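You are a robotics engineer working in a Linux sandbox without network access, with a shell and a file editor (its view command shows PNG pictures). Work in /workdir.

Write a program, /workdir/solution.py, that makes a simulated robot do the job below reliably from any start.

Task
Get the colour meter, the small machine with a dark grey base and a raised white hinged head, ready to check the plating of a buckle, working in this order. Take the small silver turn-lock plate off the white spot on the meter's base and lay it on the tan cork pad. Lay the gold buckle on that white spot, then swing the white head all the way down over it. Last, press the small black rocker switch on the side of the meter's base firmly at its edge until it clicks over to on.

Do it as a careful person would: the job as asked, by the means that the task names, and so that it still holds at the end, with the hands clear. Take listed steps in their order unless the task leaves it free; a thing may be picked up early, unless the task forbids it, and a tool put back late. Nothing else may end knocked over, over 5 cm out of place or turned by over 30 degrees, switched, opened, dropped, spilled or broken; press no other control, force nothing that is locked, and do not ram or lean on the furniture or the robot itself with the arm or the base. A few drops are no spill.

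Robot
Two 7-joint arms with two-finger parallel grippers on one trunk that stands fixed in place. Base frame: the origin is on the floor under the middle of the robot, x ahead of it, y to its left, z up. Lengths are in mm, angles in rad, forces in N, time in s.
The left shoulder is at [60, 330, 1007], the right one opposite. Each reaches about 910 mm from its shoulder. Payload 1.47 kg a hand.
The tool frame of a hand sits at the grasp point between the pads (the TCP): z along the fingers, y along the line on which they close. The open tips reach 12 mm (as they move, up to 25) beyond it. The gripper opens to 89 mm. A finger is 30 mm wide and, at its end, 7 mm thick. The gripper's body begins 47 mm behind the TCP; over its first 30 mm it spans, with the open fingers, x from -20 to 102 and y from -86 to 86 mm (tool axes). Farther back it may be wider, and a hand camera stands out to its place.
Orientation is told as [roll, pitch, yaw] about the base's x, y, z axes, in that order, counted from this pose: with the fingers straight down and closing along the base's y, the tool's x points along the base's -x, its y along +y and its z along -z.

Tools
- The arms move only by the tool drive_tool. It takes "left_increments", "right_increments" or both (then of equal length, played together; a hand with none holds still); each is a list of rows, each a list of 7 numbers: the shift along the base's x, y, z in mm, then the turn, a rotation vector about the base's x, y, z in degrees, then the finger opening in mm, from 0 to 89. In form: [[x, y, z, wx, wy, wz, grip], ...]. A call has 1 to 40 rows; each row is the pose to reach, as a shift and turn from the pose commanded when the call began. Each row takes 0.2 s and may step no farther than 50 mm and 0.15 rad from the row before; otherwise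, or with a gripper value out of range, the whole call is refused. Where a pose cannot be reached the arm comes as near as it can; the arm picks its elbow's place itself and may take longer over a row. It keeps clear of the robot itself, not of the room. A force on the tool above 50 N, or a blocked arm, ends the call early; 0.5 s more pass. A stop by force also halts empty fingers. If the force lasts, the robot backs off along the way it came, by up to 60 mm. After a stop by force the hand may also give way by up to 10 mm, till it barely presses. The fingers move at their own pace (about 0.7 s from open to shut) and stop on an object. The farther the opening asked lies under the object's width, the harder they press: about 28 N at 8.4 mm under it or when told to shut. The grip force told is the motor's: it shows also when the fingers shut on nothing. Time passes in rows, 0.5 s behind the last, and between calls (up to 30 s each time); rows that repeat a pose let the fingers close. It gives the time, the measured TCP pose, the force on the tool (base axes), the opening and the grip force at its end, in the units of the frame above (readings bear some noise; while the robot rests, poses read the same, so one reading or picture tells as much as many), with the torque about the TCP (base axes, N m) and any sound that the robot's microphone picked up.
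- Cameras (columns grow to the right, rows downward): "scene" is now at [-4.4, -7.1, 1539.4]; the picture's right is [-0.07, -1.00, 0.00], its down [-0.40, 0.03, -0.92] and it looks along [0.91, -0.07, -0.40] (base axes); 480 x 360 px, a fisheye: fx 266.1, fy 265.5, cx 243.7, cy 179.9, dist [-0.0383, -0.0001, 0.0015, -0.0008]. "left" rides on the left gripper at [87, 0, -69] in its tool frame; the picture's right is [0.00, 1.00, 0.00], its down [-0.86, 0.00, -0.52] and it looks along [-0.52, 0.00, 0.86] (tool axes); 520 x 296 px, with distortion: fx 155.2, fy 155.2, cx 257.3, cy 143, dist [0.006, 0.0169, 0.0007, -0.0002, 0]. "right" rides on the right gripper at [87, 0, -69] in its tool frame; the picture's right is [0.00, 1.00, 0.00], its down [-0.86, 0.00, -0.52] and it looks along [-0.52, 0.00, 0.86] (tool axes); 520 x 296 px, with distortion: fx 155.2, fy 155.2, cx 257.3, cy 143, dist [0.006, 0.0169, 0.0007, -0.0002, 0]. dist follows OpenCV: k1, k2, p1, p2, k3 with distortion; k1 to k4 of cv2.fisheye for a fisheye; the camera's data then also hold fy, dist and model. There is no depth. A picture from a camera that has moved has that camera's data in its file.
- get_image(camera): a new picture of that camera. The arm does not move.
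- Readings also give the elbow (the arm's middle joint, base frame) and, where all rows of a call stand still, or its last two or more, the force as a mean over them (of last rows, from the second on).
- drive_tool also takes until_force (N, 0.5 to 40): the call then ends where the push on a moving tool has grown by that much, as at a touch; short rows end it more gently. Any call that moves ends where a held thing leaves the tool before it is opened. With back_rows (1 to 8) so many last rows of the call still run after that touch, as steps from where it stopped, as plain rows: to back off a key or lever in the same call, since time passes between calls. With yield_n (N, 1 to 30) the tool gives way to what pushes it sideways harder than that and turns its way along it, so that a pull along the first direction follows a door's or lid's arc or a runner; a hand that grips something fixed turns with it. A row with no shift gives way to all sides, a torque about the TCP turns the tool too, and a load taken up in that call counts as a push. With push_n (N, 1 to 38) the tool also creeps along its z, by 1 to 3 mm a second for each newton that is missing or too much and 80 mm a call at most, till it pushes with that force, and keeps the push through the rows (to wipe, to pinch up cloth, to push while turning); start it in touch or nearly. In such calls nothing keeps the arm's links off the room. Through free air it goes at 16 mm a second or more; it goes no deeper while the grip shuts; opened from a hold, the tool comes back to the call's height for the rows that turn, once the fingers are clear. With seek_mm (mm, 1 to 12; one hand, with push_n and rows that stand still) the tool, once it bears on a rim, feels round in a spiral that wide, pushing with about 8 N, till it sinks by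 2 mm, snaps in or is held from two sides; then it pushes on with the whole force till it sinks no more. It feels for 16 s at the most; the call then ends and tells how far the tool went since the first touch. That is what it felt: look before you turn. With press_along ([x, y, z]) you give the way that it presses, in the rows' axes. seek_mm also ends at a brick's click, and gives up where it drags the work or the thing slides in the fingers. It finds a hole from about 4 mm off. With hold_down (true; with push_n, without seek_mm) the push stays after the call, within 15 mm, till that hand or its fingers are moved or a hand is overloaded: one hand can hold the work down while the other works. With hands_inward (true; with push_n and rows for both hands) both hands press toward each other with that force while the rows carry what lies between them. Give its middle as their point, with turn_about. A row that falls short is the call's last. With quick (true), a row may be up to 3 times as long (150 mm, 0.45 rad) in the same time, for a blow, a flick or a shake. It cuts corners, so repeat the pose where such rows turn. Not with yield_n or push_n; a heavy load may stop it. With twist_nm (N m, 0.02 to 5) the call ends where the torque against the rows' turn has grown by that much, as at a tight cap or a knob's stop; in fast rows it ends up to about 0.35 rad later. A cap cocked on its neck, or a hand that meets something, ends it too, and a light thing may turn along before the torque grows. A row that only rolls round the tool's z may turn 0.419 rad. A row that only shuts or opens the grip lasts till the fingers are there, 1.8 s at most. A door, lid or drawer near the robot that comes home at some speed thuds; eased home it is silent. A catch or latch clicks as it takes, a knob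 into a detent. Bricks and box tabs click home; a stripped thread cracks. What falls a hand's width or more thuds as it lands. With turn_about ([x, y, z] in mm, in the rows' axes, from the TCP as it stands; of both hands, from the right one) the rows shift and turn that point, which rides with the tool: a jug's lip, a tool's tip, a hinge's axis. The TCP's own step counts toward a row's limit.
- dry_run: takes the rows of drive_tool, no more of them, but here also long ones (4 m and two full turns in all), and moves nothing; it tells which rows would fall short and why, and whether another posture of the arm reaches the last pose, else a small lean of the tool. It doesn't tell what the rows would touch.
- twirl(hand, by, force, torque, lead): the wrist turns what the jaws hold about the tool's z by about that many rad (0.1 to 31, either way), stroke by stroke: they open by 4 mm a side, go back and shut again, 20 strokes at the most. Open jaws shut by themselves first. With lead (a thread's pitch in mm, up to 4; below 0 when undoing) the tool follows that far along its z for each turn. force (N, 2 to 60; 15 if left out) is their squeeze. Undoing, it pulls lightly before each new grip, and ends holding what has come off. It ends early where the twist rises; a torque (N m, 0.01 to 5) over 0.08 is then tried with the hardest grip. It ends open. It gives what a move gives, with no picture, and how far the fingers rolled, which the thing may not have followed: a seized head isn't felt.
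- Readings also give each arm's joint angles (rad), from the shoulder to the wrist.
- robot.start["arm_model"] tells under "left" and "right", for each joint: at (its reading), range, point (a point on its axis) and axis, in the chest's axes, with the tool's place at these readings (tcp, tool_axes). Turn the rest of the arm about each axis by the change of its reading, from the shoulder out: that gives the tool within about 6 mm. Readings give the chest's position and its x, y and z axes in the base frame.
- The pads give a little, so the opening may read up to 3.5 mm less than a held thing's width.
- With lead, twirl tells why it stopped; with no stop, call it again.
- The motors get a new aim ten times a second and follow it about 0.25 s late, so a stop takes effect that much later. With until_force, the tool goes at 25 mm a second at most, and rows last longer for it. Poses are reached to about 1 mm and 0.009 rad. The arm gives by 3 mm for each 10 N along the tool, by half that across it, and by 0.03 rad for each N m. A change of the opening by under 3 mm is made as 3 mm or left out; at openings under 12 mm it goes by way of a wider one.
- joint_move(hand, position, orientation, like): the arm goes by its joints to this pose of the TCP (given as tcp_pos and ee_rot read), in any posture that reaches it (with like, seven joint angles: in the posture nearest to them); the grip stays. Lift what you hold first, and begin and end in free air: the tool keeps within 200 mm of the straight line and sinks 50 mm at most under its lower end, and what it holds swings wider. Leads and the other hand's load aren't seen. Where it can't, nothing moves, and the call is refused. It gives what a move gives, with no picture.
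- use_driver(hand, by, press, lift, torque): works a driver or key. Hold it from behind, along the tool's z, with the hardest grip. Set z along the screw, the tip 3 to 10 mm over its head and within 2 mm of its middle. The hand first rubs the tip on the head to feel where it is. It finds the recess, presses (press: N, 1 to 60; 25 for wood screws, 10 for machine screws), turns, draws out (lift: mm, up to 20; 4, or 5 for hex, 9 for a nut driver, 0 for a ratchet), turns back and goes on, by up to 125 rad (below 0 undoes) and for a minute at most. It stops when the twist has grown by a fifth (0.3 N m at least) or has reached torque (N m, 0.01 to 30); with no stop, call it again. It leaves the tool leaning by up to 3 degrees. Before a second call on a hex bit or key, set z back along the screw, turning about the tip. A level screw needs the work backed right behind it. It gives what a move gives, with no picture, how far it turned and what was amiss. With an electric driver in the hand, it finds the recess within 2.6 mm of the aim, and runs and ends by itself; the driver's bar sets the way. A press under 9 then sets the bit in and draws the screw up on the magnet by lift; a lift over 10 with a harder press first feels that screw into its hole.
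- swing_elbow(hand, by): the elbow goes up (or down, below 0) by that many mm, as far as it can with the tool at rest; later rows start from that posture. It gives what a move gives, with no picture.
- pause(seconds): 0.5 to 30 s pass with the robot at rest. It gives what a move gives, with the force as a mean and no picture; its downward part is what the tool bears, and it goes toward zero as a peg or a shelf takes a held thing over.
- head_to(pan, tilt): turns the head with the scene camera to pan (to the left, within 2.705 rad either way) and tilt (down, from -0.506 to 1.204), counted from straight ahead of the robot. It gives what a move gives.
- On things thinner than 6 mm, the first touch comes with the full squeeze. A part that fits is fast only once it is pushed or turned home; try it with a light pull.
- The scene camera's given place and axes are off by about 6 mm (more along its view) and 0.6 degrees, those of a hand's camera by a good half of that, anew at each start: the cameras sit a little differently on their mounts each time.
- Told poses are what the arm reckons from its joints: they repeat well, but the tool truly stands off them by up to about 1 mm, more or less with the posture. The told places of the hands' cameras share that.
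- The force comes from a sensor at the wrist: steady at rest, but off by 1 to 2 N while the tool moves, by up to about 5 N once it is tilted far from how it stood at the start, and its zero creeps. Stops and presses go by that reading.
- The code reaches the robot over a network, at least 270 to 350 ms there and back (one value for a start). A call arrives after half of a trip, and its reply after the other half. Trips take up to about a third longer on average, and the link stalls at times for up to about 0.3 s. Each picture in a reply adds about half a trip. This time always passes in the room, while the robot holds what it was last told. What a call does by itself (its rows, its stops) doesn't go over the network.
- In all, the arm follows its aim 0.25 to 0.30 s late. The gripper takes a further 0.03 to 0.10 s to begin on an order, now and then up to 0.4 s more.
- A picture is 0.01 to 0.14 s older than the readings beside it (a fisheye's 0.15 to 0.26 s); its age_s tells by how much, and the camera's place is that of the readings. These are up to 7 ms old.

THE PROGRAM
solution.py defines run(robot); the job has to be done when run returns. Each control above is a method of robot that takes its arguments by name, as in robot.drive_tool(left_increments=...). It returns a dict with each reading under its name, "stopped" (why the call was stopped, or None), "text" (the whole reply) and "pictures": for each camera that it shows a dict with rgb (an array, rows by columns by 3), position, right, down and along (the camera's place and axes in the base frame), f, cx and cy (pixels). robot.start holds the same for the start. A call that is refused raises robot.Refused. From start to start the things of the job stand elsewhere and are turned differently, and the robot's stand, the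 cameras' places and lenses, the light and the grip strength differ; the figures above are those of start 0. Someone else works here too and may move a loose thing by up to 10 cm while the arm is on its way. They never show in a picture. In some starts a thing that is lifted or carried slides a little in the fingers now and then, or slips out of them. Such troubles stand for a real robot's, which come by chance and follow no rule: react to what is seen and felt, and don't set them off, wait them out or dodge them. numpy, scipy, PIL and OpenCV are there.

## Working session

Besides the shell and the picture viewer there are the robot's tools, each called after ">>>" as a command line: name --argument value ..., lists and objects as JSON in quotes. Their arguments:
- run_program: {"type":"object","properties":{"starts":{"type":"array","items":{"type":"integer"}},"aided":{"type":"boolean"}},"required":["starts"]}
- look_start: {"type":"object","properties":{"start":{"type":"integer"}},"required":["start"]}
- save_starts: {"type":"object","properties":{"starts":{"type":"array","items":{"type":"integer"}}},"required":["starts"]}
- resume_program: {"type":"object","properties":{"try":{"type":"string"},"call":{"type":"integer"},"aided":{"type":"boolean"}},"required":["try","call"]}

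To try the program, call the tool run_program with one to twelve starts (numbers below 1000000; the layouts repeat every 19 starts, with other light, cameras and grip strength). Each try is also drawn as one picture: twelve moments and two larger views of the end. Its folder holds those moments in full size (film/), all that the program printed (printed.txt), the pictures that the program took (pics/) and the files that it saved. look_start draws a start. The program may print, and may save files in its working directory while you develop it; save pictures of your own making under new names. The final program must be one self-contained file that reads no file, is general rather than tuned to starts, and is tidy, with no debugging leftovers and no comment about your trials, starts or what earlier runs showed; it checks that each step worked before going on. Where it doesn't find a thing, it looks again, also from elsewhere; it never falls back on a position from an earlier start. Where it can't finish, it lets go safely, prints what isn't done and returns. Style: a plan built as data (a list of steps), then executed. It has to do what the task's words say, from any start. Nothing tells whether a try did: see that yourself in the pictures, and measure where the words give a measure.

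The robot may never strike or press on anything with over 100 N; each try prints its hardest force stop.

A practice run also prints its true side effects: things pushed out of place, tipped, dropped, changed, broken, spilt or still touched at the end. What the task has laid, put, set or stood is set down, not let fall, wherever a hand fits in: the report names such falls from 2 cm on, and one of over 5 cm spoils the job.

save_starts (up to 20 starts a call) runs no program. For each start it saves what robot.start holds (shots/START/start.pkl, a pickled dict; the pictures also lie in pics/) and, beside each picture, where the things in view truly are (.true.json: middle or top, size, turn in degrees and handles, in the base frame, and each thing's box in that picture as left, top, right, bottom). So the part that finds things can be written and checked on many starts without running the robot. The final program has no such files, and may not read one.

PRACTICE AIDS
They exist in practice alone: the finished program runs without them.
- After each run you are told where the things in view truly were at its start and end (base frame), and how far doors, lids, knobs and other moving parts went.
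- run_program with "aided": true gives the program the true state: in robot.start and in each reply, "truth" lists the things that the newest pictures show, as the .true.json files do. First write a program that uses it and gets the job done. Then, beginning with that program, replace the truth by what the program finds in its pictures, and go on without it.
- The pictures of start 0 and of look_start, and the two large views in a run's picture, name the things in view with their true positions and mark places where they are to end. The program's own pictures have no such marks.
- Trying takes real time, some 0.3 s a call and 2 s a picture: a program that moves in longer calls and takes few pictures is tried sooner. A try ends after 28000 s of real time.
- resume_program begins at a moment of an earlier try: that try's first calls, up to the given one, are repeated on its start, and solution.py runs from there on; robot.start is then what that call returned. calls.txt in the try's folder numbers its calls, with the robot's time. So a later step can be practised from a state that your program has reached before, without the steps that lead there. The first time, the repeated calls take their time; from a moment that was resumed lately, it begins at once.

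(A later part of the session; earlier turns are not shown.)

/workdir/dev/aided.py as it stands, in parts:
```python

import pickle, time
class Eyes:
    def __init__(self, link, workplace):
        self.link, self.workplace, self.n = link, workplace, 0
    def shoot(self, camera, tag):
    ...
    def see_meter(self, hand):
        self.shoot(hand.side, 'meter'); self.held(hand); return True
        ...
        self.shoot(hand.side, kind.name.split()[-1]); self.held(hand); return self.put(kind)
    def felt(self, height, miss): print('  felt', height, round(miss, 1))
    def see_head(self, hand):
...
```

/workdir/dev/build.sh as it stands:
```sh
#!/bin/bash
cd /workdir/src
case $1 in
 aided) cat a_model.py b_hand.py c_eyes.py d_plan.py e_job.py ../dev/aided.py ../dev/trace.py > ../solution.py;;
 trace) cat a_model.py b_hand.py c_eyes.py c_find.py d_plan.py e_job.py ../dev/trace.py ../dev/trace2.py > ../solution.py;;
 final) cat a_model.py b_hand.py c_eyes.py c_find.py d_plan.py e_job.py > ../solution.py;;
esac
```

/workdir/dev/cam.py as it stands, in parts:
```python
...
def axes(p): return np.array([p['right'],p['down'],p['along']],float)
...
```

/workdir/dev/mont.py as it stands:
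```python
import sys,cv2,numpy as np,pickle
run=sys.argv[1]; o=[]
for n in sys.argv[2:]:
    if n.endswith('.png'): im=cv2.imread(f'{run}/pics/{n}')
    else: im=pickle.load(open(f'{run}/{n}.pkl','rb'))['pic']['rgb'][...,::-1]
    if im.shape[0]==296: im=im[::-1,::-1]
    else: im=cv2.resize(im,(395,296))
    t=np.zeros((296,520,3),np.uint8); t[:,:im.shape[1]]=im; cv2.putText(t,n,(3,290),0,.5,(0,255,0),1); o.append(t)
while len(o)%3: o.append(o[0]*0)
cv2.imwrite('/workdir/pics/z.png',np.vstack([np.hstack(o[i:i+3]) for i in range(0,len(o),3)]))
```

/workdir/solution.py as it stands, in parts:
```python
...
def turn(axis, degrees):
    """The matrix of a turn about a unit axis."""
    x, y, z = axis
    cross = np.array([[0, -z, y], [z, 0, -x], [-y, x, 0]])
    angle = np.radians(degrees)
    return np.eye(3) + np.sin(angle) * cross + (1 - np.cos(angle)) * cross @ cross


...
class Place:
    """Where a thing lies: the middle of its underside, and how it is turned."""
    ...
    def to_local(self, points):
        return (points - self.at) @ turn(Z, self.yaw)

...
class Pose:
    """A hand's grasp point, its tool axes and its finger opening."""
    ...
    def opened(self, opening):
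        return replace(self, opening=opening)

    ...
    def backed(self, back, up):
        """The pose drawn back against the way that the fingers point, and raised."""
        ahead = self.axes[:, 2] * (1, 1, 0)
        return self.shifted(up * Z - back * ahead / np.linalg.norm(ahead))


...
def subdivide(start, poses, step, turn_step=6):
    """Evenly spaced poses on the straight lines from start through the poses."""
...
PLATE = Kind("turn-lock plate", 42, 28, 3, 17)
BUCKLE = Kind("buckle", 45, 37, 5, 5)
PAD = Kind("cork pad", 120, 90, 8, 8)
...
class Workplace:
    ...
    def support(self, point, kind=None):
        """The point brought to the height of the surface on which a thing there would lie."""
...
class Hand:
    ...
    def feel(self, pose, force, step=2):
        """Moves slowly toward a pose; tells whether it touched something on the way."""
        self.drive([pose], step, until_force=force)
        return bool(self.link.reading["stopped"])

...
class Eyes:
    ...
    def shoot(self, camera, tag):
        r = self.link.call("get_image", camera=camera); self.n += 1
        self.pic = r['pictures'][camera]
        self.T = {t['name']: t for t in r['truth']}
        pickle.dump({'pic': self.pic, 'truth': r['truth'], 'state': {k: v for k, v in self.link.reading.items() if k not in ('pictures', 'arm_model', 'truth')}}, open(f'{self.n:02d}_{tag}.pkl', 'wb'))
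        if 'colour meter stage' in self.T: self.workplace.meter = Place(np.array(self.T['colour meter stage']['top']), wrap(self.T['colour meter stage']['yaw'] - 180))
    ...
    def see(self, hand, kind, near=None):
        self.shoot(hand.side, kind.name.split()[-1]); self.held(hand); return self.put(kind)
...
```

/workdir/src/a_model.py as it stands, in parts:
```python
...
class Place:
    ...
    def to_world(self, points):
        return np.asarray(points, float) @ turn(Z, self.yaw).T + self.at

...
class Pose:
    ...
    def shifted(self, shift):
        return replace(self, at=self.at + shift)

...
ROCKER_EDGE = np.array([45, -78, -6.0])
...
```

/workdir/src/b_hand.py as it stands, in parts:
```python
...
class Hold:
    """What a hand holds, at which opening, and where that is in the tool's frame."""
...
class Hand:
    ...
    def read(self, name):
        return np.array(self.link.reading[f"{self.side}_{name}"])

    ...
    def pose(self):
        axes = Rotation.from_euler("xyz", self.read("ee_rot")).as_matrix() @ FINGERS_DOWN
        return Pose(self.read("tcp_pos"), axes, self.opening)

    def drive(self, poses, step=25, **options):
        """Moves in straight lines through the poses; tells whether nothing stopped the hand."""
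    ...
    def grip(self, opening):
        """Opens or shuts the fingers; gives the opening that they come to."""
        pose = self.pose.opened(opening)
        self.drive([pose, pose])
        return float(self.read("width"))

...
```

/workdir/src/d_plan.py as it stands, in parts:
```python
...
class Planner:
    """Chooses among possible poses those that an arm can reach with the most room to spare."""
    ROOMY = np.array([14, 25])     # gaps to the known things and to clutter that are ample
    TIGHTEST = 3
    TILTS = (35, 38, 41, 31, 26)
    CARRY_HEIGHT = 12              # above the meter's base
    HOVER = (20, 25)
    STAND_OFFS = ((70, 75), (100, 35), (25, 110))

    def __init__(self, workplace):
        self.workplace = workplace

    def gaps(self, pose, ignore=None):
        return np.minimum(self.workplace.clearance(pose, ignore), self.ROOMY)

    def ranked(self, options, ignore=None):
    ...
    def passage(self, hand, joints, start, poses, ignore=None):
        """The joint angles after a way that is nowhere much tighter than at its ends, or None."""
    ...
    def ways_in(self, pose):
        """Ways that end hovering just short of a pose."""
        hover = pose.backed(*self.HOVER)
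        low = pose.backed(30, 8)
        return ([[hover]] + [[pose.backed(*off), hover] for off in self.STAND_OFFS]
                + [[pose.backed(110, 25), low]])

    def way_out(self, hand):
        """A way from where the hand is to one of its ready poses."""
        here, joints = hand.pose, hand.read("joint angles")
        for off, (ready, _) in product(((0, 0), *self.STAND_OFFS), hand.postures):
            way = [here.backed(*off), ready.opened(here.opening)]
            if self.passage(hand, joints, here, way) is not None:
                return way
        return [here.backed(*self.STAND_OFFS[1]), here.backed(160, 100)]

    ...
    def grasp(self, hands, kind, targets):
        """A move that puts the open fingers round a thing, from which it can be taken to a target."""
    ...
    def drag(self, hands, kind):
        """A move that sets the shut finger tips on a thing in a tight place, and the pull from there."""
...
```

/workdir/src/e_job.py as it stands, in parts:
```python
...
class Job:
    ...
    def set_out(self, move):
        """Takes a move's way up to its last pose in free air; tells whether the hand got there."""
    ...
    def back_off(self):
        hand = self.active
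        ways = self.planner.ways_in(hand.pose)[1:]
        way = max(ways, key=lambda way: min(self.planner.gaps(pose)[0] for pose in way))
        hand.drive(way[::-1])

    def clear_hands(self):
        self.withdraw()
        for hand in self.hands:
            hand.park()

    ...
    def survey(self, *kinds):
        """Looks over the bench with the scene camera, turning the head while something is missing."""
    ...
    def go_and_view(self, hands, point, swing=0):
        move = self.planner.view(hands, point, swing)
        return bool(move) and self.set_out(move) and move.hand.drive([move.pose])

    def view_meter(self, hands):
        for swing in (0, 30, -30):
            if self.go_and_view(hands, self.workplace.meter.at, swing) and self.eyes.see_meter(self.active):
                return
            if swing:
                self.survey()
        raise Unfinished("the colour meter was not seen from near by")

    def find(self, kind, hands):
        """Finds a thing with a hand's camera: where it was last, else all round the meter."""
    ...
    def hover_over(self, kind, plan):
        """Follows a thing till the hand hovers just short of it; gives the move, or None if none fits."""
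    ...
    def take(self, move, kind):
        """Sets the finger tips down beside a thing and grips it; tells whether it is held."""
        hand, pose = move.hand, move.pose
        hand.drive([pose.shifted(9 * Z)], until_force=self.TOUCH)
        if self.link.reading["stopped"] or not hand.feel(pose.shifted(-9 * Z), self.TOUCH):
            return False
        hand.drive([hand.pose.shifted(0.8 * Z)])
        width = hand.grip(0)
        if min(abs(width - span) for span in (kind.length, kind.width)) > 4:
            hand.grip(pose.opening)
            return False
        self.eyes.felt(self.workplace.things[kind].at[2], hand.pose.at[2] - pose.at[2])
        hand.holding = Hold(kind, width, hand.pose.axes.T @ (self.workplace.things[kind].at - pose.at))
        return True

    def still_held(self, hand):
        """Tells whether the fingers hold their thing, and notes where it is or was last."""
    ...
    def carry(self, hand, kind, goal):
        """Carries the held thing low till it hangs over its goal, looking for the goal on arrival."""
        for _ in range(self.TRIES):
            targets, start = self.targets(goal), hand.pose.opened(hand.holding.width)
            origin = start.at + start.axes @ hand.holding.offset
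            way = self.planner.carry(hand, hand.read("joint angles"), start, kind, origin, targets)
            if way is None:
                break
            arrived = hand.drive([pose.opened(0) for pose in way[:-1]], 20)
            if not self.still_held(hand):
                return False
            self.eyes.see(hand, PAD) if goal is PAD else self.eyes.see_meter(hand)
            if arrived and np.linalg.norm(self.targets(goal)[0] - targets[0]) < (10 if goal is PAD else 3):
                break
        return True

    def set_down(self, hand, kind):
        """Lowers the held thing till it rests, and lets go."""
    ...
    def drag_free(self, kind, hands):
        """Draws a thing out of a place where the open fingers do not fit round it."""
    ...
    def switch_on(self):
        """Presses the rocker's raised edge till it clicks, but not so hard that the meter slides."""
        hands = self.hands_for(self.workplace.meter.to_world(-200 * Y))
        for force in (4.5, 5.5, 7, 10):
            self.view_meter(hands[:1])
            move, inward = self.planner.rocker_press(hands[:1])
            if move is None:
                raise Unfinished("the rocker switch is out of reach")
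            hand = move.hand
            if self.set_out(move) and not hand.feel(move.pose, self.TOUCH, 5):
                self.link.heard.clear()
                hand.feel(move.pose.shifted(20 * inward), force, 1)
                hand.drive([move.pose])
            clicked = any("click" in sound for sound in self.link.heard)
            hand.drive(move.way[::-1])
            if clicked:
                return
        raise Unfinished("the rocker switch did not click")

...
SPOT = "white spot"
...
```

```bash
cd /workdir; cut -c1-175 runs/012_start0/trace.txt
```

```text
2.4 joint_move left n= uf= p=[279.9, 500.2, 1179.5] r=[-0.003, -0.175, 1.044] F=[0.1, 0.0, -0.5] w=88.7 q=[-0.197, -0.747, -0.201, 2.068, -0.244, 1.669, -2.494]  
4.9 joint_move right n= uf= p=[279.6, -500.5, 1180.0] r=[-0.002, -0.176, -1.047] F=[0.0, -0.1, -0.2] w=88.7 q=[-0.195, -0.747, -0.201, 2.066, -0.25, 1.67, -2.489]  
6.3 head_to right n= uf= p=[279.9, -500.1, 1180.3] r=[-0.002, -0.176, -1.045] F=[0.0, 0.2, -0.3] w=88.7 q=[-0.194, -0.747, -0.199, 2.066, -0.25, 1.67, -2.489]  
8.6 joint_move right n= uf= p=[379.9, -330.0, 1180.6] r=[-0.002, -0.524, -0.438] F=[-0.7, 0.8, 0.5] w=88.7 q=[0.024, -0.85, 0.099, 2.283, -0.199, 1.258, -2.578]  
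13.5 drive_tool right n=20 uf= p=[691.0, 50.5, 1125.7] r=[0.002, -0.609, 0.002] F=[-0.5, -0.2, 0.6] w=59.9 q=[0.389, 0.646, 0.468, 0.942, -0.714, 1.175, -2.299]  
17.2 drive_tool right n=3 uf= p=[715.1, 49.0, 1074.7] r=[0.002, -0.609, 0.002] F=[-0.7, 0.0, -0.2] w=59.9 q=[0.368, 0.705, 0.445, 0.99, -0.737, 1.068, -2.272]  
19.6 drive_tool right n=2 uf=3 p=[735.5, 50.2, 1060.1] r=[0.0, -0.614, -0.006] F=[-0.5, 0.8, 0.4] w=59.9 q=[0.396, 0.799, 0.426, 0.874, -0.749, 1.075, -2.292]  
21.9 drive_tool right n=10 uf=3 p=[734.9, 50.5, 1051.9] r=[0.0, -0.614, -0.006] F=[-0.6, -0.2, 1.2] w=59.9 q=[0.389, 0.792, 0.422, 0.909, -0.754, 1.051, -2.276]  stopped in ro
23.1 drive_tool right n=1 uf= p=[734.7, 50.9, 1052.5] r=[0.0, -0.614, 0.004] F=[-0.1, 0.1, 0.3] w=59.9 q=[0.384, 0.789, 0.426, 0.915, -0.75, 1.047, -2.285]  
25.1 drive_tool right n=2 uf= p=[734.9, 50.5, 1054.4] r=[0.002, -0.613, 0.003] F=[-0.3, -0.3, 3.1] w=41.9 q=[0.386, 0.791, 0.428, 0.904, -0.747, 1.054, -2.29]  
29.9 drive_tool right n=19 uf= p=[847.0, -227.7, 1060.7] r=[0.0, -0.609, -0.005] F=[-0.4, 0.4, -0.4] w=41.9 q=[-0.08, 0.82, 0.476, 0.883, -0.55, 0.923, -2.777]  
34.5 drive_tool right n=20 uf=3 p=[847.0, -228.2, 1037.3] r=[0.0, -0.614, -0.007] F=[-0.3, 0.3, 0.6] w=41.9 q=[-0.099, 0.808, 0.469, 0.974, -0.562, 0.845, -2.747]  stopped in 
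35.5 drive_tool right n=1 uf= p=[847.1, -228.1, 1037.3] r=[-0.002, -0.614, -0.005] F=[-0.3, 0.1, 0.6] w=41.9 q=[-0.099, 0.808, 0.469, 0.974, -0.562, 0.845, -2.747]  
37.3 drive_tool right n=2 uf= p=[847.1, -228.1, 1037.2] r=[-0.002, -0.614, -0.005] F=[-0.1, 0.3, 0.1] w=56.0 q=[-0.099, 0.808, 0.469, 0.974, -0.562, 0.845, -2.747]  
39.2 drive_tool right n=5 uf= p=[776.8, -228.1, 1110.6] r=[-0.002, -0.612, -0.007] F=[-0.2, 0.4, -0.3] w=56.0 q=[-0.22, 0.487, 0.541, 1.286, -0.48, 0.857, -2.733]  
44.2 drive_tool right n=18 uf= p=[380.5, -329.9, 1181.0] r=[0.002, -0.527, -0.435] F=[0.1, 0.4, -0.2] w=56.0 q=[-0.321, -0.906, 0.272, 2.29, 0.049, 1.234, -2.806]  
45.8 joint_move left n= uf= p=[379.9, 329.1, 1180.3] r=[0.004, -0.527, 0.433] F=[0.0, -0.5, -0.1] w=88.7 q=[0.026, -0.853, 0.101, 2.286, -0.201, 1.257, -2.578]  
50.9 drive_tool left n=17 uf= p=[690.3, 50.2, 1126.1] r=[-0.004, -0.611, 0.006] F=[-0.1, 0.0, -0.2] w=59.9 q=[0.208, 0.361, 0.367, 1.361, -0.518, 0.946, -2.417]  
57.0 drive_tool left n=15 uf= p=[639.8, 411.1, 1049.1] r=[-0.002, -0.607, 0.349] F=[-0.1, -0.1, 0.0] w=62.8 q=[-0.202, -0.023, 0.087, 2.07, -0.265, 0.515, -2.714]  
59.5 drive_tool left n=1 uf=3 p=[657.4, 419.0, 1034.5] r=[-0.002, -0.607, 0.349] F=[0.1, 0.0, 0.1] w=62.8 q=[-0.206, 0.051, 0.08, 2.028, -0.279, 0.482, -2.71]  
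61.9 drive_tool left n=10 uf=3 p=[657.3, 418.5, 1025.9] r=[0.005, -0.611, 0.346] F=[-0.2, 0.2, 0.8] w=62.8 q=[-0.204, 0.059, 0.079, 2.046, -0.309, 0.457, -2.686]  stopped in r
63.0 drive_tool left n=1 uf= p=[657.4, 418.1, 1026.5] r=[0.007, -0.611, 0.344] F=[0.1, -0.1, 0.1] w=62.8 q=[-0.204, 0.058, 0.079, 2.044, -0.309, 0.461, -2.686]  
64.7 drive_tool left n=2 uf= p=[657.9, 418.2, 1028.3] r=[0.005, -0.616, 0.343] F=[-0.2, -0.5, 2.9] w=44.8 q=[-0.204, 0.056, 0.079, 2.044, -0.311, 0.456, -2.684]  
69.8 drive_tool left n=21 uf= p=[735.2, 51.0, 1060.7] r=[0.006, -0.614, -0.002] F=[0.0, 0.4, 0.1] w=44.8 q=[0.246, 0.515, 0.29, 1.316, -0.56, 0.831, -2.403]  
72.5 drive_tool left n=12 uf=3 p=[735.1, 50.2, 1053.2] r=[0.006, -0.614, -0.002] F=[0.0, -0.2, 0.4] w=44.8 q=[0.246, 0.518, 0.288, 1.33, -0.565, 0.815, -2.395]  stopped in row
73.6 drive_tool left n=1 uf= p=[735.2, 50.1, 1053.2] r=[0.006, -0.614, -0.002] F=[0.0, -0.1, 0.1] w=44.8 q=[0.246, 0.518, 0.288, 1.33, -0.565, 0.815, -2.395]  
75.1 drive_tool left n=2 uf= p=[735.3, 50.4, 1054.2] r=[0.005, -0.614, -0.005] F=[0.1, 0.1, -0.1] w=58.9 q=[0.243, 0.518, 0.29, 1.332, -0.564, 0.813, -2.402]  
77.2 drive_tool left n=5 uf= p=[665.1, 50.0, 1128.9] r=[0.005, -0.614, -0.005] F=[-0.2, 0.0, 0.2] w=58.9 q=[0.23, 0.269, 0.339, 1.477, -0.494, 0.918, -2.407]  
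81.8 drive_tool left n=16 uf= p=[703.5, 50.6, 1268.7] r=[-0.96, 0.002, 1.569] F=[0.0, 0.1, 0.2] w=40.0 q=[0.396, 0.272, 0.141, 1.264, -0.642, 0.817, -0.803]  
84.4 drive_tool left n=9 uf=5 p=[740.2, 49.8, 1243.2] r=[-0.96, 0.0, 1.569] F=[-0.2, -0.1, 0.3] w=40.0 q=[0.382, 0.391, 0.131, 1.171, -0.644, 0.78, -0.819]  
85.9 drive_tool left n=2 uf= p=[740.0, 49.6, 1243.1] r=[-0.96, 0.0, 1.567] F=[-0.3, -0.1, 0.2] w=14.0 q=[0.384, 0.389, 0.131, 1.173, -0.644, 0.778, -0.817]  
93.7 drive_tool left n=23 uf=12 p=[651.9, 49.5, 1109.7] r=[-0.958, 0.0, 1.578] F=[-0.6, 0.2, -0.8] w=14.0 q=[0.433, 0.112, 0.08, 1.854, -1.016, 0.504, -0.307]  
99.1 drive_tool left n=27 uf=4 p=[651.3, 50.6, 1076.4] r=[-0.966, 0.004, 1.569] F=[1.3, -0.6, 0.9] w=14.0 q=[0.435, 0.134, 0.061, 1.902, -1.14, 0.447, -0.178]  stopped in row 
100.8 drive_tool left n=2 uf= p=[650.0, 50.6, 1076.5] r=[-0.965, -0.005, 1.569] F=[0.1, 0.0, 0.1] w=40.0 q=[0.436, 0.133, 0.063, 1.904, -1.141, 0.456, -0.182]  
102.3 drive_tool left n=3 uf= p=[601.3, 50.3, 1110.4] r=[-0.965, -0.005, 1.569] F=[-0.2, -0.1, -0.2] w=40.0 q=[0.461, -0.033, 0.098, 2.014, -1.054, 0.524, -0.239]  
107.1 drive_tool left n=16 uf= p=[380.2, 330.4, 1180.5] r=[0.002, -0.522, 0.438] F=[0.1, -0.1, 0.3] w=40.0 q=[0.665, -0.873, -0.218, 2.248, -0.585, 1.435, -2.222]  
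109.2 joint_move left n= uf= p=[279.5, 500.2, 1180.4] r=[-0.001, -0.171, 1.051] F=[0.2, -0.2, 0.0] w=40.0 q=[-0.199, -0.744, -0.201, 2.063, -0.244, 1.674, -2.489]  
110.8 joint_move right n= uf= p=[280.0, -500.3, 1180.5] r=[0.004, -0.174, -1.047] F=[0.0, 0.1, 0.0] w=56.0 q=[-0.199, -0.745, -0.201, 2.065, -0.244, 1.67, -2.492]  
112.1 head_to right n= uf= p=[280.2, -500.1, 1180.5] r=[0.0, -0.175, -1.045] F=[0.2, 0.1, 0.2] w=56.0 q=[-0.199, -0.745, -0.197, 2.065, -0.246, 1.67, -2.492]  
114.0 head_to right n= uf= p=[280.2, -500.1, 1180.5] r=[0.0, -0.175, -1.045] F=[0.2, 0.1, 0.1] w=56.0 q=[-0.199, -0.745, -0.197, 2.065, -0.246, 1.67, -2.492]  
```

```bash
cd /workdir/src && python - <<'E'
s=open('e_job.py').read()
s=s.replace("""        hand.drive([hand.pose.shifted(0.8 * Z)])
        width = hand.grip(0)
        if min(abs(width - span) for span in (kind.length, kind.width)) > 4:
            hand.grip(pose.opening)
            return False
        self.eyes.felt(self.workplace.things[kind].at[2], hand.pose.at[2] - pose.at[2])
        hand.holding = Hold(kind, width, hand.pose.axes.T @ (self.workplace.things[kind].at - pose.at))
        return True
""","""        higher = hand.pose.at[2] - pose.at[2] - 1
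        hand.drive([hand.pose.shifted(0.8 * Z)])
        width = hand.grip(0)
        if not any(-3.5 < width - span < 5 for span in (kind.length, kind.width)):
            hand.grip(pose.opening)
            return False
        self.eyes.correct_height(higher)
        offset = hand.pose.axes.T @ (self.workplace.things[kind].at - hand.pose.at)
        hand.holding = Hold(kind, width, offset * (1, 0, 1))
        return True
""")
s=s.replace("""    def view_meter(self, hands):
        for swing in (0, 30, -30):
            if self.go_and_view(hands, self.workplace.meter.at, swing) and self.eyes.see_meter(self.active):
""","""    def view_meter(self, hands, part=(0, 0, 0)):
        for swing in (0, 30, -30):
            point = self.workplace.meter.to_world(part)
            if self.go_and_view(hands, point, swing) and self.eyes.see_meter(self.active):
""")
s=s.replace("self.view_meter(hands[:1])","self.view_meter(hands[:1], ROCKER_EDGE - 25 * Y)")
open('e_job.py','w').write(s)
s=open('../dev/aided.py').read()
s=s.replace("def felt(self, height, miss): print('  felt', height, round(miss, 1))","def correct_height(self, miss): print('  felt', round(miss, 1))")
s=s.replace("import pickle, time\n","""import pickle, time
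def print(*a): open('log.txt', 'a').write(' '.join(map(str, a)) + '\\n')
""")
open('../dev/aided.py','w').write(s)
E
../dev/build.sh aided
```

```text
(no output)
```

>>> run_program --starts '[19,20,21,22,23,24,25,26]' --aided true

```text
start 19: the program ran to its end; ended at 154 s after 68 calls; force stops 0; side effects: none; picture: runs/013_start19/film.png
truly, at the start (base frame, mm): turn-lock plate middle [735.0, 50.0, 1033.0], turned -90.0 degrees; cork pad middle [872.0, -211.0, 1004.0], turned 59.0 degrees; buckle middle [657.0, 418.0, 1002.0], turned -70.0 degrees; colour meter stage top [735.0, 50.0, 1025.0], turned -180.0 degrees; colour meter head middle [801.0, 50.0, 1148.0], turned to 64.5 degrees (shut 0.0, open 65.0)
truly, at the end (base frame, mm): turn-lock plate middle [847.0, -227.0, 1016.0], turned -90.0 degrees; cork pad middle [872.0, -211.0, 1004.0], turned 59.0 degrees; buckle middle [735.0, 51.0, 1027.0], turned -88.0 degrees; colour meter head middle [762.0, 51.0, 1077.0], turned to 1.9 degrees (shut 0.0, open 65.0); colour meter switch middle [781.0, -25.0, 1013.0], turned to 7.0 degrees (shut -7.0, open 7.0)
truly, parts that move: colour meter head turns from 0 (shut) to 65 (open) degrees: 64.5 at the start, 1.9 to 64.5 on the way, 1.9 at the end; counting scale tare key slides from 0 (shut) to 2 (open) mm: -0 at the start, -0 to -0 on the way, -0 at the end; colour meter switch turns from -7 (shut) to 7 (open) degrees: -7 at the start, -7 to 7 on the way, 7 at the end; counting scale pan slides from -2 (shut) to 12 (open) mm: 0.5 at the start, 0.5 to 0.5 on the way, 0.5 at the end; sample key slides from 0 (shut) to 2 (open) mm: -0 at the start, -0 to -0 on the way, -0 at the end

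start 20: the program ran to its end; ended at 146 s after 70 calls; force stops 0; side effects: none; picture: runs/013_start20/film.png
truly, at the start (base frame, mm): turn-lock plate middle [585.0, -50.0, 1033.0], turned -90.0 degrees; cork pad middle [520.0, -382.0, 1004.0], turned 103.0 degrees; buckle middle [683.0, 333.0, 1002.0], turned 75.0 degrees; colour meter stage top [585.0, -50.0, 1025.0], turned 180.0 degrees; colour meter head middle [651.0, -50.0, 1148.0], turned to 64.5 degrees (shut 0.0, open 65.0)
truly, at the end (base frame, mm): turn-lock plate middle [520.0, -382.0, 1016.0], turned -110.0 degrees; cork pad middle [520.0, -382.0, 1004.0], turned 103.0 degrees; buckle middle [585.0, -50.0, 1027.0], turned 0.0 degrees; colour meter head middle [611.0, -50.0, 1077.0], turned to 2.0 degrees (shut 0.0, open 65.0); colour meter switch middle [630.0, -126.0, 1013.0], turned to 7.0 degrees (shut -7.0, open 7.0); order sheet middle [650.0, -630.0, 1000.0], its own corners [[530.0, -767.0, 1000.0], [739.0, -789.0, 1000.0], [770.0, -493.0, 1000.0], [561.0, -471.0, 1000.0]], 100% lying open; counting scale middle [680.0, 570.0, 1040.0], turned -90.0 degrees; counting scale pan middle [708.0, 570.0, 1099.0], slid to 0.5 (shut -2.0, open 12.0)
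truly, parts that move: colour meter head turns from 0 (shut) to 65 (open) degrees: 64.5 at the start, 2 to 64.5 on the way, 2 at the end; sample key slides from 0 (shut) to 2 (open) mm: -0 at the start, -0 to -0 on the way, -0 at the end; counting scale tare key slides from 0 (shut) to 2 (open) mm: -0 at the start, -0 to -0 on the way, -0 at the end; counting scale pan slides from -2 (shut) to 12 (open) mm: 0.5 at the start, 0.5 to 0.5 on the way, 0.5 at the end; colour meter switch turns from -7 (shut) to 7 (open) degrees: -7 at the start, -7 to 7 on the way, 7 at the end

start 21: the program ran to its end; ended at 146 s after 63 calls; force stops 0; side effects: none; picture: runs/013_start21/film.png
truly, at the start (base frame, mm): turn-lock plate middle [635.0, 50.0, 1033.0], turned -90.0 degrees; cork pad middle [723.0, -112.0, 1004.0], turned 105.0 degrees; buckle middle [533.0, 200.0, 1002.0], turned -23.0 degrees; colour meter stage top [635.0, 50.0, 1025.0], turned 180.0 degrees; colour meter head middle [701.0, 50.0, 1148.0], turned to 64.5 degrees (shut 0.0, open 65.0)
truly, at the end (base frame, mm): turn-lock plate middle [723.0, -112.0, 1016.0], turned -90.0 degrees; cork pad middle [723.0, -112.0, 1004.0], turned 105.0 degrees; buckle middle [635.0, 51.0, 1027.0], turned -40.0 degrees; colour meter stage top [635.0, 50.0, 1025.0], turned 180.0 degrees; colour meter head middle [662.0, 50.0, 1077.0], turned to 2.0 degrees (shut 0.0, open 65.0); colour meter switch middle [680.0, -26.0, 1013.0], turned to 7.0 degrees (shut -7.0, open 7.0)
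truly, parts that move: colour meter head turns from 0 (shut) to 65 (open) degrees: 64.5 at the start, 2 to 64.5 on the way, 2 at the end; counting scale tare key slides from 0 (shut) to 2 (open) mm: -0 at the start, -0 to -0 on the way, -0 at the end; sample key slides from 0 (shut) to 2 (open) mm: -0 at the start, -0 to -0 on the way, -0 at the end; colour meter switch turns from -7 (shut) to 7 (open) degrees: -7 at the start, -7 to 7 on the way, 7 at the end

start 22: the program ran to its end; ended at 138 s after 60 calls; force stops 0; side effects: none; picture: runs/013_start22/film.png
truly, at the start (base frame, mm): turn-lock plate middle [735.0, 50.0, 1033.0], turned -90.0 degrees; cork pad middle [772.0, -286.0, 1004.0], turned 69.0 degrees; buckle middle [611.0, 164.0, 1002.0], turned -163.0 degrees; colour meter stage top [735.0, 50.0, 1025.0], turned -180.0 degrees; colour meter head middle [801.0, 50.0, 1148.0], turned to 64.5 degrees (shut 0.0, open 65.0)
truly, at the end (base frame, mm): turn-lock plate middle [773.0, -286.0, 1016.0], turned -90.0 degrees; cork pad middle [772.0, -286.0, 1004.0], turned 69.0 degrees; buckle middle [735.0, 51.0, 1027.0], turned -180.0 degrees; colour meter head middle [762.0, 50.0, 1077.0], turned to 1.9 degrees (shut 0.0, open 65.0); colour meter switch middle [780.0, -26.0, 1013.0], turned to 7.0 degrees (shut -7.0, open 7.0)
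truly, parts that move: colour meter head turns from 0 (shut) to 65 (open) degrees: 64.5 at the start, 1.9 to 64.5 on the way, 1.9 at the end; counting scale tare key slides from 0 (shut) to 2 (open) mm: -0 at the start, -0 to -0 on the way, -0 at the end; sample key slides from 0 (shut) to 2 (open) mm: -0 at the start, -0 to -0 on the way, -0 at the end; colour meter switch turns from -7 (shut) to 7 (open) degrees: -7 at the start, -7 to 7 on the way, 7 at the end

start 23: the program ran to its end; ended at 152 s after 63 calls; force stops 0; side effects: none; picture: runs/013_start23/film.png
truly, at the start (base frame, mm): turn-lock plate middle [685.0, 100.0, 1033.0], turned -90.0 degrees; cork pad middle [675.0, -172.0, 1004.0], turned -153.0 degrees; buckle middle [750.0, 217.0, 1002.0], turned -119.0 degrees; colour meter stage top [685.0, 100.0, 1025.0], turned 180.0 degrees; colour meter head middle [751.0, 100.0, 1148.0], turned to 64.5 degrees (shut 0.0, open 65.0)
truly, at the end (base frame, mm): turn-lock plate middle [675.0, -172.0, 1016.0], turned -90.0 degrees; cork pad middle [675.0, -172.0, 1004.0], turned -153.0 degrees; buckle middle [685.0, 100.0, 1027.0], turned -120.0 degrees; colour meter stage top [685.0, 100.0, 1025.0], turned -180.0 degrees; colour meter head middle [712.0, 100.0, 1077.0], turned to 1.8 degrees (shut 0.0, open 65.0); colour meter switch middle [730.0, 24.0, 1013.0], turned to 7.0 degrees (shut -7.0, open 7.0)
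truly, parts that move: colour meter head turns from 0 (shut) to 65 (open) degrees: 64.5 at the start, 1.8 to 64.5 on the way, 1.8 at the end; counting scale tare key slides from 0 (shut) to 2 (open) mm: -0 at the start, -0 to -0 on the way, -0 at the end; sample key slides from 0 (shut) to 2 (open) mm: -0 at the start, -0 to -0 on the way, -0 at the end; colour meter switch turns from -7 (shut) to 7 (open) degrees: -7 at the start, -7 to 7 on the way, 7 at the end

start 24: the program ran to its end; ended at 145 s after 63 calls; force stops 0; side effects: none; picture: runs/013_start24/film.png
truly, at the start (base frame, mm): turn-lock plate middle [635.0, 100.0, 1033.0], turned -90.0 degrees; cork pad middle [581.0, -88.0, 1004.0], turned -89.0 degrees; buckle middle [680.0, 232.0, 1002.0], turned 136.0 degrees; colour meter stage top [635.0, 100.0, 1025.0], turned 180.0 degrees; colour meter head middle [701.0, 100.0, 1148.0], turned to 64.5 degrees (shut 0.0, open 65.0)
truly, at the end (base frame, mm): turn-lock plate middle [582.0, -88.0, 1016.0], turned -90.0 degrees; cork pad middle [581.0, -88.0, 1004.0], turned -89.0 degrees; buckle middle [634.0, 100.0, 1027.0], turned 150.0 degrees; colour meter stage top [635.0, 100.0, 1025.0], turned 180.0 degrees; colour meter head middle [662.0, 100.0, 1077.0], turned to 1.9 degrees (shut 0.0, open 65.0); colour meter switch middle [680.0, 24.0, 1013.0], turned to 7.0 degrees (shut -7.0, open 7.0)
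truly, parts that move: colour meter head turns from 0 (shut) to 65 (open) degrees: 64.5 at the start, 1.9 to 64.5 on the way, 1.9 at the end; counting scale tare key slides from 0 (shut) to 2 (open) mm: -0 at the start, -0 to -0 on the way, -0 at the end; sample key slides from 0 (shut) to 2 (open) mm: -0 at the start, -0 to -0 on the way, -0 at the end; colour meter switch turns from -7 (shut) to 7 (open) degrees: -7 at the start, -7 to 7 on the way, 7 at the end

start 25: the program ran to its end; ended at 137 s after 59 calls; force stops 0; side effects: none; picture: runs/013_start25/film.png
truly, at the start (base frame, mm): turn-lock plate middle [685.0, 100.0, 1033.0], turned -90.0 degrees; cork pad middle [599.0, -115.0, 1004.0], turned -18.0 degrees; buckle middle [684.0, 497.0, 1002.0], turned -10.0 degrees; colour meter stage top [685.0, 100.0, 1025.0], turned -180.0 degrees; colour meter head middle [751.0, 100.0, 1148.0], turned to 64.5 degrees (shut 0.0, open 65.0)
truly, at the end (base frame, mm): turn-lock plate middle [599.0, -115.0, 1016.0], turned -90.0 degrees; cork pad middle [599.0, -115.0, 1004.0], turned -18.0 degrees; buckle middle [685.0, 100.0, 1027.0], turned -90.0 degrees; colour meter head middle [711.0, 100.0, 1077.0], turned to 1.9 degrees (shut 0.0, open 65.0); colour meter switch middle [730.0, 24.0, 1013.0], turned to 7.0 degrees (shut -7.0, open 7.0)
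truly, parts that move: colour meter head turns from 0 (shut) to 65 (open) degrees: 64.5 at the start, 1.9 to 64.5 on the way, 1.9 at the end; counting scale tare key slides from 0 (shut) to 2 (open) mm: -0 at the start, -0 to -0 on the way, -0 at the end; sample key slides from 0 (shut) to 2 (open) mm: -0 at the start, -0 to -0 on the way, -0 at the end; colour meter switch turns from -7 (shut) to 7 (open) degrees: -7 at the start, -7 to 7 on the way, 7 at the end; counting scale pan slides from -2 (shut) to 12 (open) mm: 0.5 at the start, 0.5 to 0.5 on the way, 0.5 at the end

start 26: the program ran to its end; ended at 158 s after 63 calls; force stops 0; side effects: none; picture: runs/013_start26/film.png
truly, at the start (base frame, mm): turn-lock plate middle [735.0, 100.0, 1033.0], turned -90.0 degrees; cork pad middle [699.0, -157.0, 1004.0], turned -138.0 degrees; buckle middle [695.0, 449.0, 1002.0], turned 53.0 degrees; colour meter stage top [735.0, 100.0, 1025.0], turned -180.0 degrees; colour meter head middle [801.0, 100.0, 1148.0], turned to 64.5 degrees (shut 0.0, open 65.0)
truly, at the end (base frame, mm): turn-lock plate middle [700.0, -157.0, 1016.0], turned -90.0 degrees; cork pad middle [699.0, -157.0, 1004.0], turned -138.0 degrees; buckle middle [735.0, 100.0, 1027.0], turned 60.0 degrees; colour meter head middle [761.0, 100.0, 1077.0], turned to 2.0 degrees (shut 0.0, open 65.0); colour meter switch middle [780.0, 24.0, 1013.0], turned to 7.0 degrees (shut -7.0, open 7.0)
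truly, parts that move: colour meter head turns from 0 (shut) to 65 (open) degrees: 64.5 at the start, 2 to 64.5 on the way, 2 at the end; colour meter switch turns from -7 (shut) to 7 (open) degrees: -7 at the start, -7 to 7 on the way, 7 at the end; counting scale tare key slides from 0 (shut) to 2 (open) mm: -0 at the start, -0 to -0 on the way, -0 at the end; counting scale pan slides from -2 (shut) to 12 (open) mm: 0.5 at the start, 0.5 to 0.5 on the way, 0.5 at the end
```

```bash
cd /workdir; for n in 19 20 21 22 23 24 25 26; do echo == $n; grep -v "moved None\|^Done" runs/013_start$n/log.txt; done
```

```text
== 19
   grasp right  az 0 tilt 35 w 60 way 1 gaps [12. 25.] 0.6s
  felt -1.2
  in hand [-0.2  1.  -3.3] tilt 2 w 42.0
   grasp left  az 20 tilt 35 w 63 way 1 gaps [12. 25.] 0.4s
  [10] t=55.7 buckle rel [  2. 336. -25.] -61.0 tilt 0 moved [ 80. -32.   0.]
   grasp left  az 29 tilt 35 w 63 way 1 gaps [12. 25.] 0.3s
  felt -0.6
  in hand [-0.5  0.5 -0.2] tilt 0 w 44.8
  head 1.9
  !! 139.9 drive_tool right stopped in row 17 (right hand): the force on the tool changed by as much as was asked; the commanded pose now lies on the row's line, as far along as the tool got click 
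== 20
   grasp right  az 0 tilt 35 w 60 way 1 gaps [12. 25.] 0.5s
  felt -0.4
  in hand [ 0.7  0.8 -1.7] tilt 2 w 41.9
   grasp left  az 75 tilt 35 w 55 way 1 gaps [12. 25.] 0.7s
  [10] t=53.0 buckle rel [ 36. 379. -25.] 47.0 tilt 0 moved [-62.  -4.   0.]
   grasp left  az 47 tilt 35 w 55 way 1 gaps [12. 25.] 0.3s
  felt -0.9
  !! 65.7 drive_tool left stopped in row 5 (left hand): the held thing left the tool; the commanded pose is now the measured one None 
  [12] t=67.7 buckle rel [ 37. 376. -25.] 47.0 tilt 0 moved [ 5. 41.  0.]
   grasp left  az 47 tilt 35 w 55 way 1 gaps [12. 25.] 0.4s
  felt -0.9
  in hand [-0.1 -0.2  0.4] tilt 0 w 36.8
  head 2.0
  !! 135.2 drive_tool right stopped in row 16 (right hand): the force on the tool changed by as much as was asked; the commanded pose now lies on the row's line, as far along as the tool got click 
== 21
   grasp right  az 0 tilt 35 w 60 way 1 gaps [12. 25.] 0.4s
  felt -1.5
  in hand [ 0.1 -0.2 -1.4] tilt 2 w 42.0
   grasp left posture+3 az -23 tilt 35 w 55 way 1 gaps [12. 25.] 0.4s
  felt -0.1
  in hand [-0.9  0.4 -1.7] tilt 0 w 36.7
  head 2.0
  !! 135.1 drive_tool right stopped in row 13 (right hand): the force on the tool changed by as much as was asked; the commanded pose now lies on the row's line, as far along as the tool got click 
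== 22
   grasp right  az 0 tilt 35 w 60 way 1 gaps [12. 25.] 0.5s
  felt -1.1
  in hand [-0.4  0.2  0.3] tilt 0 w 42.2
   grasp left  az 17 tilt 35 w 55 way 1 gaps [12. 25.] 0.3s
  felt -0.2
  in hand [-0.   0.7  0.6] tilt 0 w 36.6
  head 1.9
  !! 125.5 drive_tool right stopped in row 16 (right hand): the force on the tool changed by as much as was asked; the commanded pose now lies on the row's line, as far along as the tool got click 
== 23
   grasp right  az 0 tilt 35 w 60 way 1 gaps [12. 25.] 0.4s
  felt -0.7
  in hand [-0.1 -0.1  0.1] tilt 0 w 41.9
   grasp left posture+3 az -29 tilt 41 w 63 way 1 gaps [ 5. 25.] 0.4s
  felt -0.9
  in hand [-0.5 -0.5  0. ] tilt 0 w 44.9
  head 1.9
  !! 137.3 drive_tool right stopped in row 16 (right hand): the force on the tool changed by as much as was asked; the commanded pose now lies on the row's line, as far along as the tool got click 
== 24
   grasp right  az 0 tilt 35 w 60 way 1 gaps [12. 25.] 0.4s
  felt -1.0
  in hand [-0.3  0.3  0.6] tilt 0 w 41.9
   grasp left posture+3 az -44 tilt 35 w 55 way 1 gaps [12. 25.] 0.5s
  felt -1.4
  in hand [-0.2 -1.3  0.7] tilt 0 w 36.9
  head 1.9
  !! 135.8 drive_tool right stopped in row 16 (right hand): the force on the tool changed by as much as was asked; the commanded pose now lies on the row's line, as far along as the tool got click 
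== 25
   grasp right  az 0 tilt 35 w 60 way 1 gaps [12. 25.] 0.4s
  felt -0.1
  in hand [-0.4  0.9  0.2] tilt 0 w 42.0
   grasp left  az 80 tilt 35 w 63 way 1 gaps [12. 25.] 0.4s
  felt -0.9
  in hand [-0.  -0.8  0.1] tilt 0 w 44.7
  head 1.9
  !! 120.6 drive_tool right stopped in row 17 (right hand): the force on the tool changed by as much as was asked; the commanded pose now lies on the row's line, as far along as the tool got click 
== 26
   grasp right  az 0 tilt 38 w 60 way 1 gaps [12. 25.] 0.4s
  felt -1.7
  in hand [ 0.1 -0.3  0.5] tilt 0 w 42.0
   grasp left posture+3 az -37 tilt 35 w 63 way 1 gaps [12. 25.] 1.0s
  felt -1.1
  in hand [-0.2 -1.   0. ] tilt 0 w 44.8
  head 2.0
  !! 146.3 drive_tool right stopped in row 16 (right hand): the force on the tool changed by as much as was asked; the commanded pose now lies on the row's line, as far along as the tool got click 
```

```bash
cd /workdir; ls runs/013_start23/*.pkl | xargs -n1 basename | tr '\n' ' '; python dev/mont.py runs/013_start23 $(ls runs/013_start23/*.pkl | xargs -n1 basename | sed 's/.pkl//' | grep -v -e 01_ -e 03_ -e 04_ -e 09_)
```

```text
01_scene.pkl 02_meter.pkl 03_pad.pkl 04_plate.pkl 05_plate.pkl 06_pad.pkl 07_plate.pkl 08_meter.pkl 09_buckle.pkl 10_buckle.pkl 11_meter.pkl 12_buckle.pkl 13_head.pkl 14_meter.pkl 
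```

View /workdir/pics/z.png

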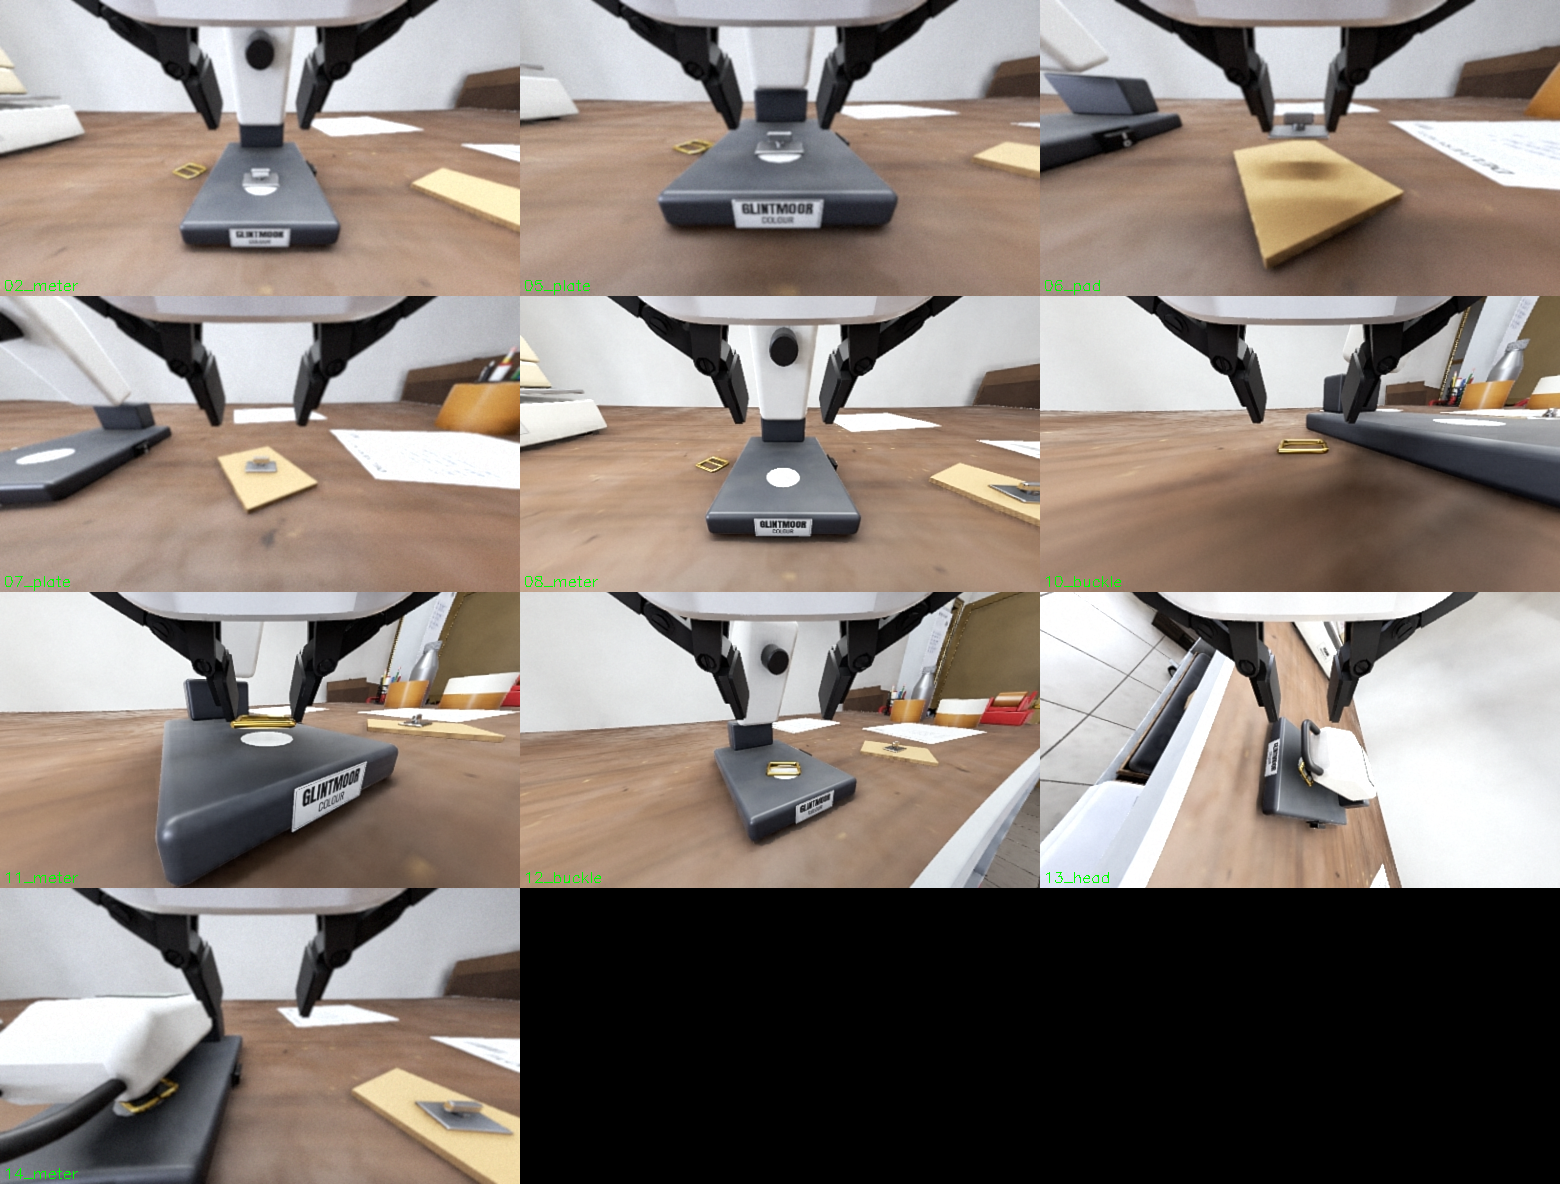

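```bash
cd /workdir/src && python - <<'E'
s=open('d_plan.py').read()
s=s.replace("""    HOVER = (20, 25)
""","""    HOVERS = ((20, 38), (30, 22), (35, 10))
""")
s=s.replace("""        hover = pose.backed(*self.HOVER)
        low = pose.backed(30, 8)
        return ([[hover]] + [[pose.backed(*off), hover] for off in self.STAND_OFFS]
                + [[pose.backed(110, 25), low]])
""","""        return [[*lead, pose.backed(*hover)] for hover in self.HOVERS
                for lead in [[]] + [[pose.backed(*off)] for off in self.STAND_OFFS]]
""")
open('d_plan.py','w').write(s)
s=open('e_job.py').read()
s=s.replace("""        ways = self.planner.ways_in(hand.pose)[1:]
        way = max(ways, key=lambda way: min(self.planner.gaps(pose)[0] for pose in way))
        hand.drive(way[::-1])
""","""        hand.drive(self.planner.way_back(hand))
""")
open('e_job.py','w').write(s)
s=open('d_plan.py').read()
s=s.replace("""    def way_out(self, hand):""","""    def way_back(self, hand):
        \"\"\"The roomiest way from a working pose to one from which the place can be seen.\"\"\"
        here = hand.pose
        ways = [[here.backed(*hover), here.backed(*off)] for off, hover in product(self.STAND_OFFS, self.HOVERS)]
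        return max(ways, key=lambda way: min(8, *(self.gaps(pose)[0] for pose in subdivide(here, way, 20)[1:])))

    def way_out(self, hand):""")
open('d_plan.py','w').write(s)
E
cat > ../dev/collect.py <<'E'


def run(robot):
    job = Job(robot); w = job.workplace; P = job.planner
    job.survey(PAD, BUCKLE)
    rng = np.random.default_rng(int(abs(robot.start['right_tcp_pos'][0] * 1000 + robot.start['left_tcp_pos'][1] * 10)))
    L, R = job.hands
    def views(hands, n=2):
        for k in range(n):
            if job.go_and_view(hands, w.things[PLATE].at, rng.uniform(-40, 40) if k else 0): job.eyes.see(job.active, PLATE)
    def shove(target):
        real = w.things[PLATE]
        w.things[PLATE] = Place(target, real.yaw)
        move, pull = P.drag([R, L], PLATE)
        w.things[PLATE] = real
        if move is None: return
        d = real.at - target; hand = move.hand
        start = move.pose.shifted(d)
        if not job.set_out(replace(move, way=[start.backed(70, 40), start.backed(10, 12)])): return
        hand.feel(start.shifted(-6 * Z), 4, 2)
        hand.drive([hand.pose.shifted(-d)], 4, until_force=8)
        hand.drive([hand.pose.shifted(4 * Z)]); hand.drive([hand.pose.backed(40, 10)])
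        job.back_off()
        print('shoved to', w.meter.to_local(target).round())
    def move_to(target, drop=False):
        job.targets = lambda goal: [target]
        for _ in range(3):
            move = job.hover_over(PLATE, lambda: P.grasp([R, L], PLATE, [target]))
            if move is None:
                job.drag_free(PLATE, [R, L]); job.back_off(); job.find(PLATE, [R, L]); continue
            if job.take(move, PLATE) and job.carry(move.hand, PLATE, SPOT):
                h = move.hand; a = h.pose
                b = Pose(a.at, turn(Z, rng.uniform(-35, -5) * -h.outward * -1) @ a.axes, 0)
                if P.passage(h, h.read('joint angles'), a.opened(42), [b.opened(42)], PLATE) is not None: h.drive([b])
                if drop: job.still_held(h); h.grip(60); h.holding = None
                else: job.set_down(h, PLATE)
                job.back_off(); job.find(PLATE, [R, L]); return
            job.back_off(); job.find(PLATE, [R, L])
    try:
        views([R], 1)
        shove(w.meter.to_world((rng.uniform(45, 80), rng.uniform(-40, 40), 0)))
        job.find(PLATE, [R, L]); views([R])
        move_to(w.meter.to_world((rng.uniform(-35, 10), rng.uniform(-40, 40), 0))); views([R])
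        move_to(w.support(w.meter.to_world((rng.uniform(-60, 0), rng.uniform(-125, -105), 0))), drop=True); views([R])
        job.clear_hands(); job.eyes.shoot('scene', 'scene')
        move_to(w.meter.to_world((rng.uniform(-20, 15), rng.uniform(-25, 25), 0))); views([R])
    except Unfinished as e: print('UNFINISHED', e)
E
../dev/build.sh aided; cat ../dev/collect.py >> ../solution.py
```

```text
(no output)
```

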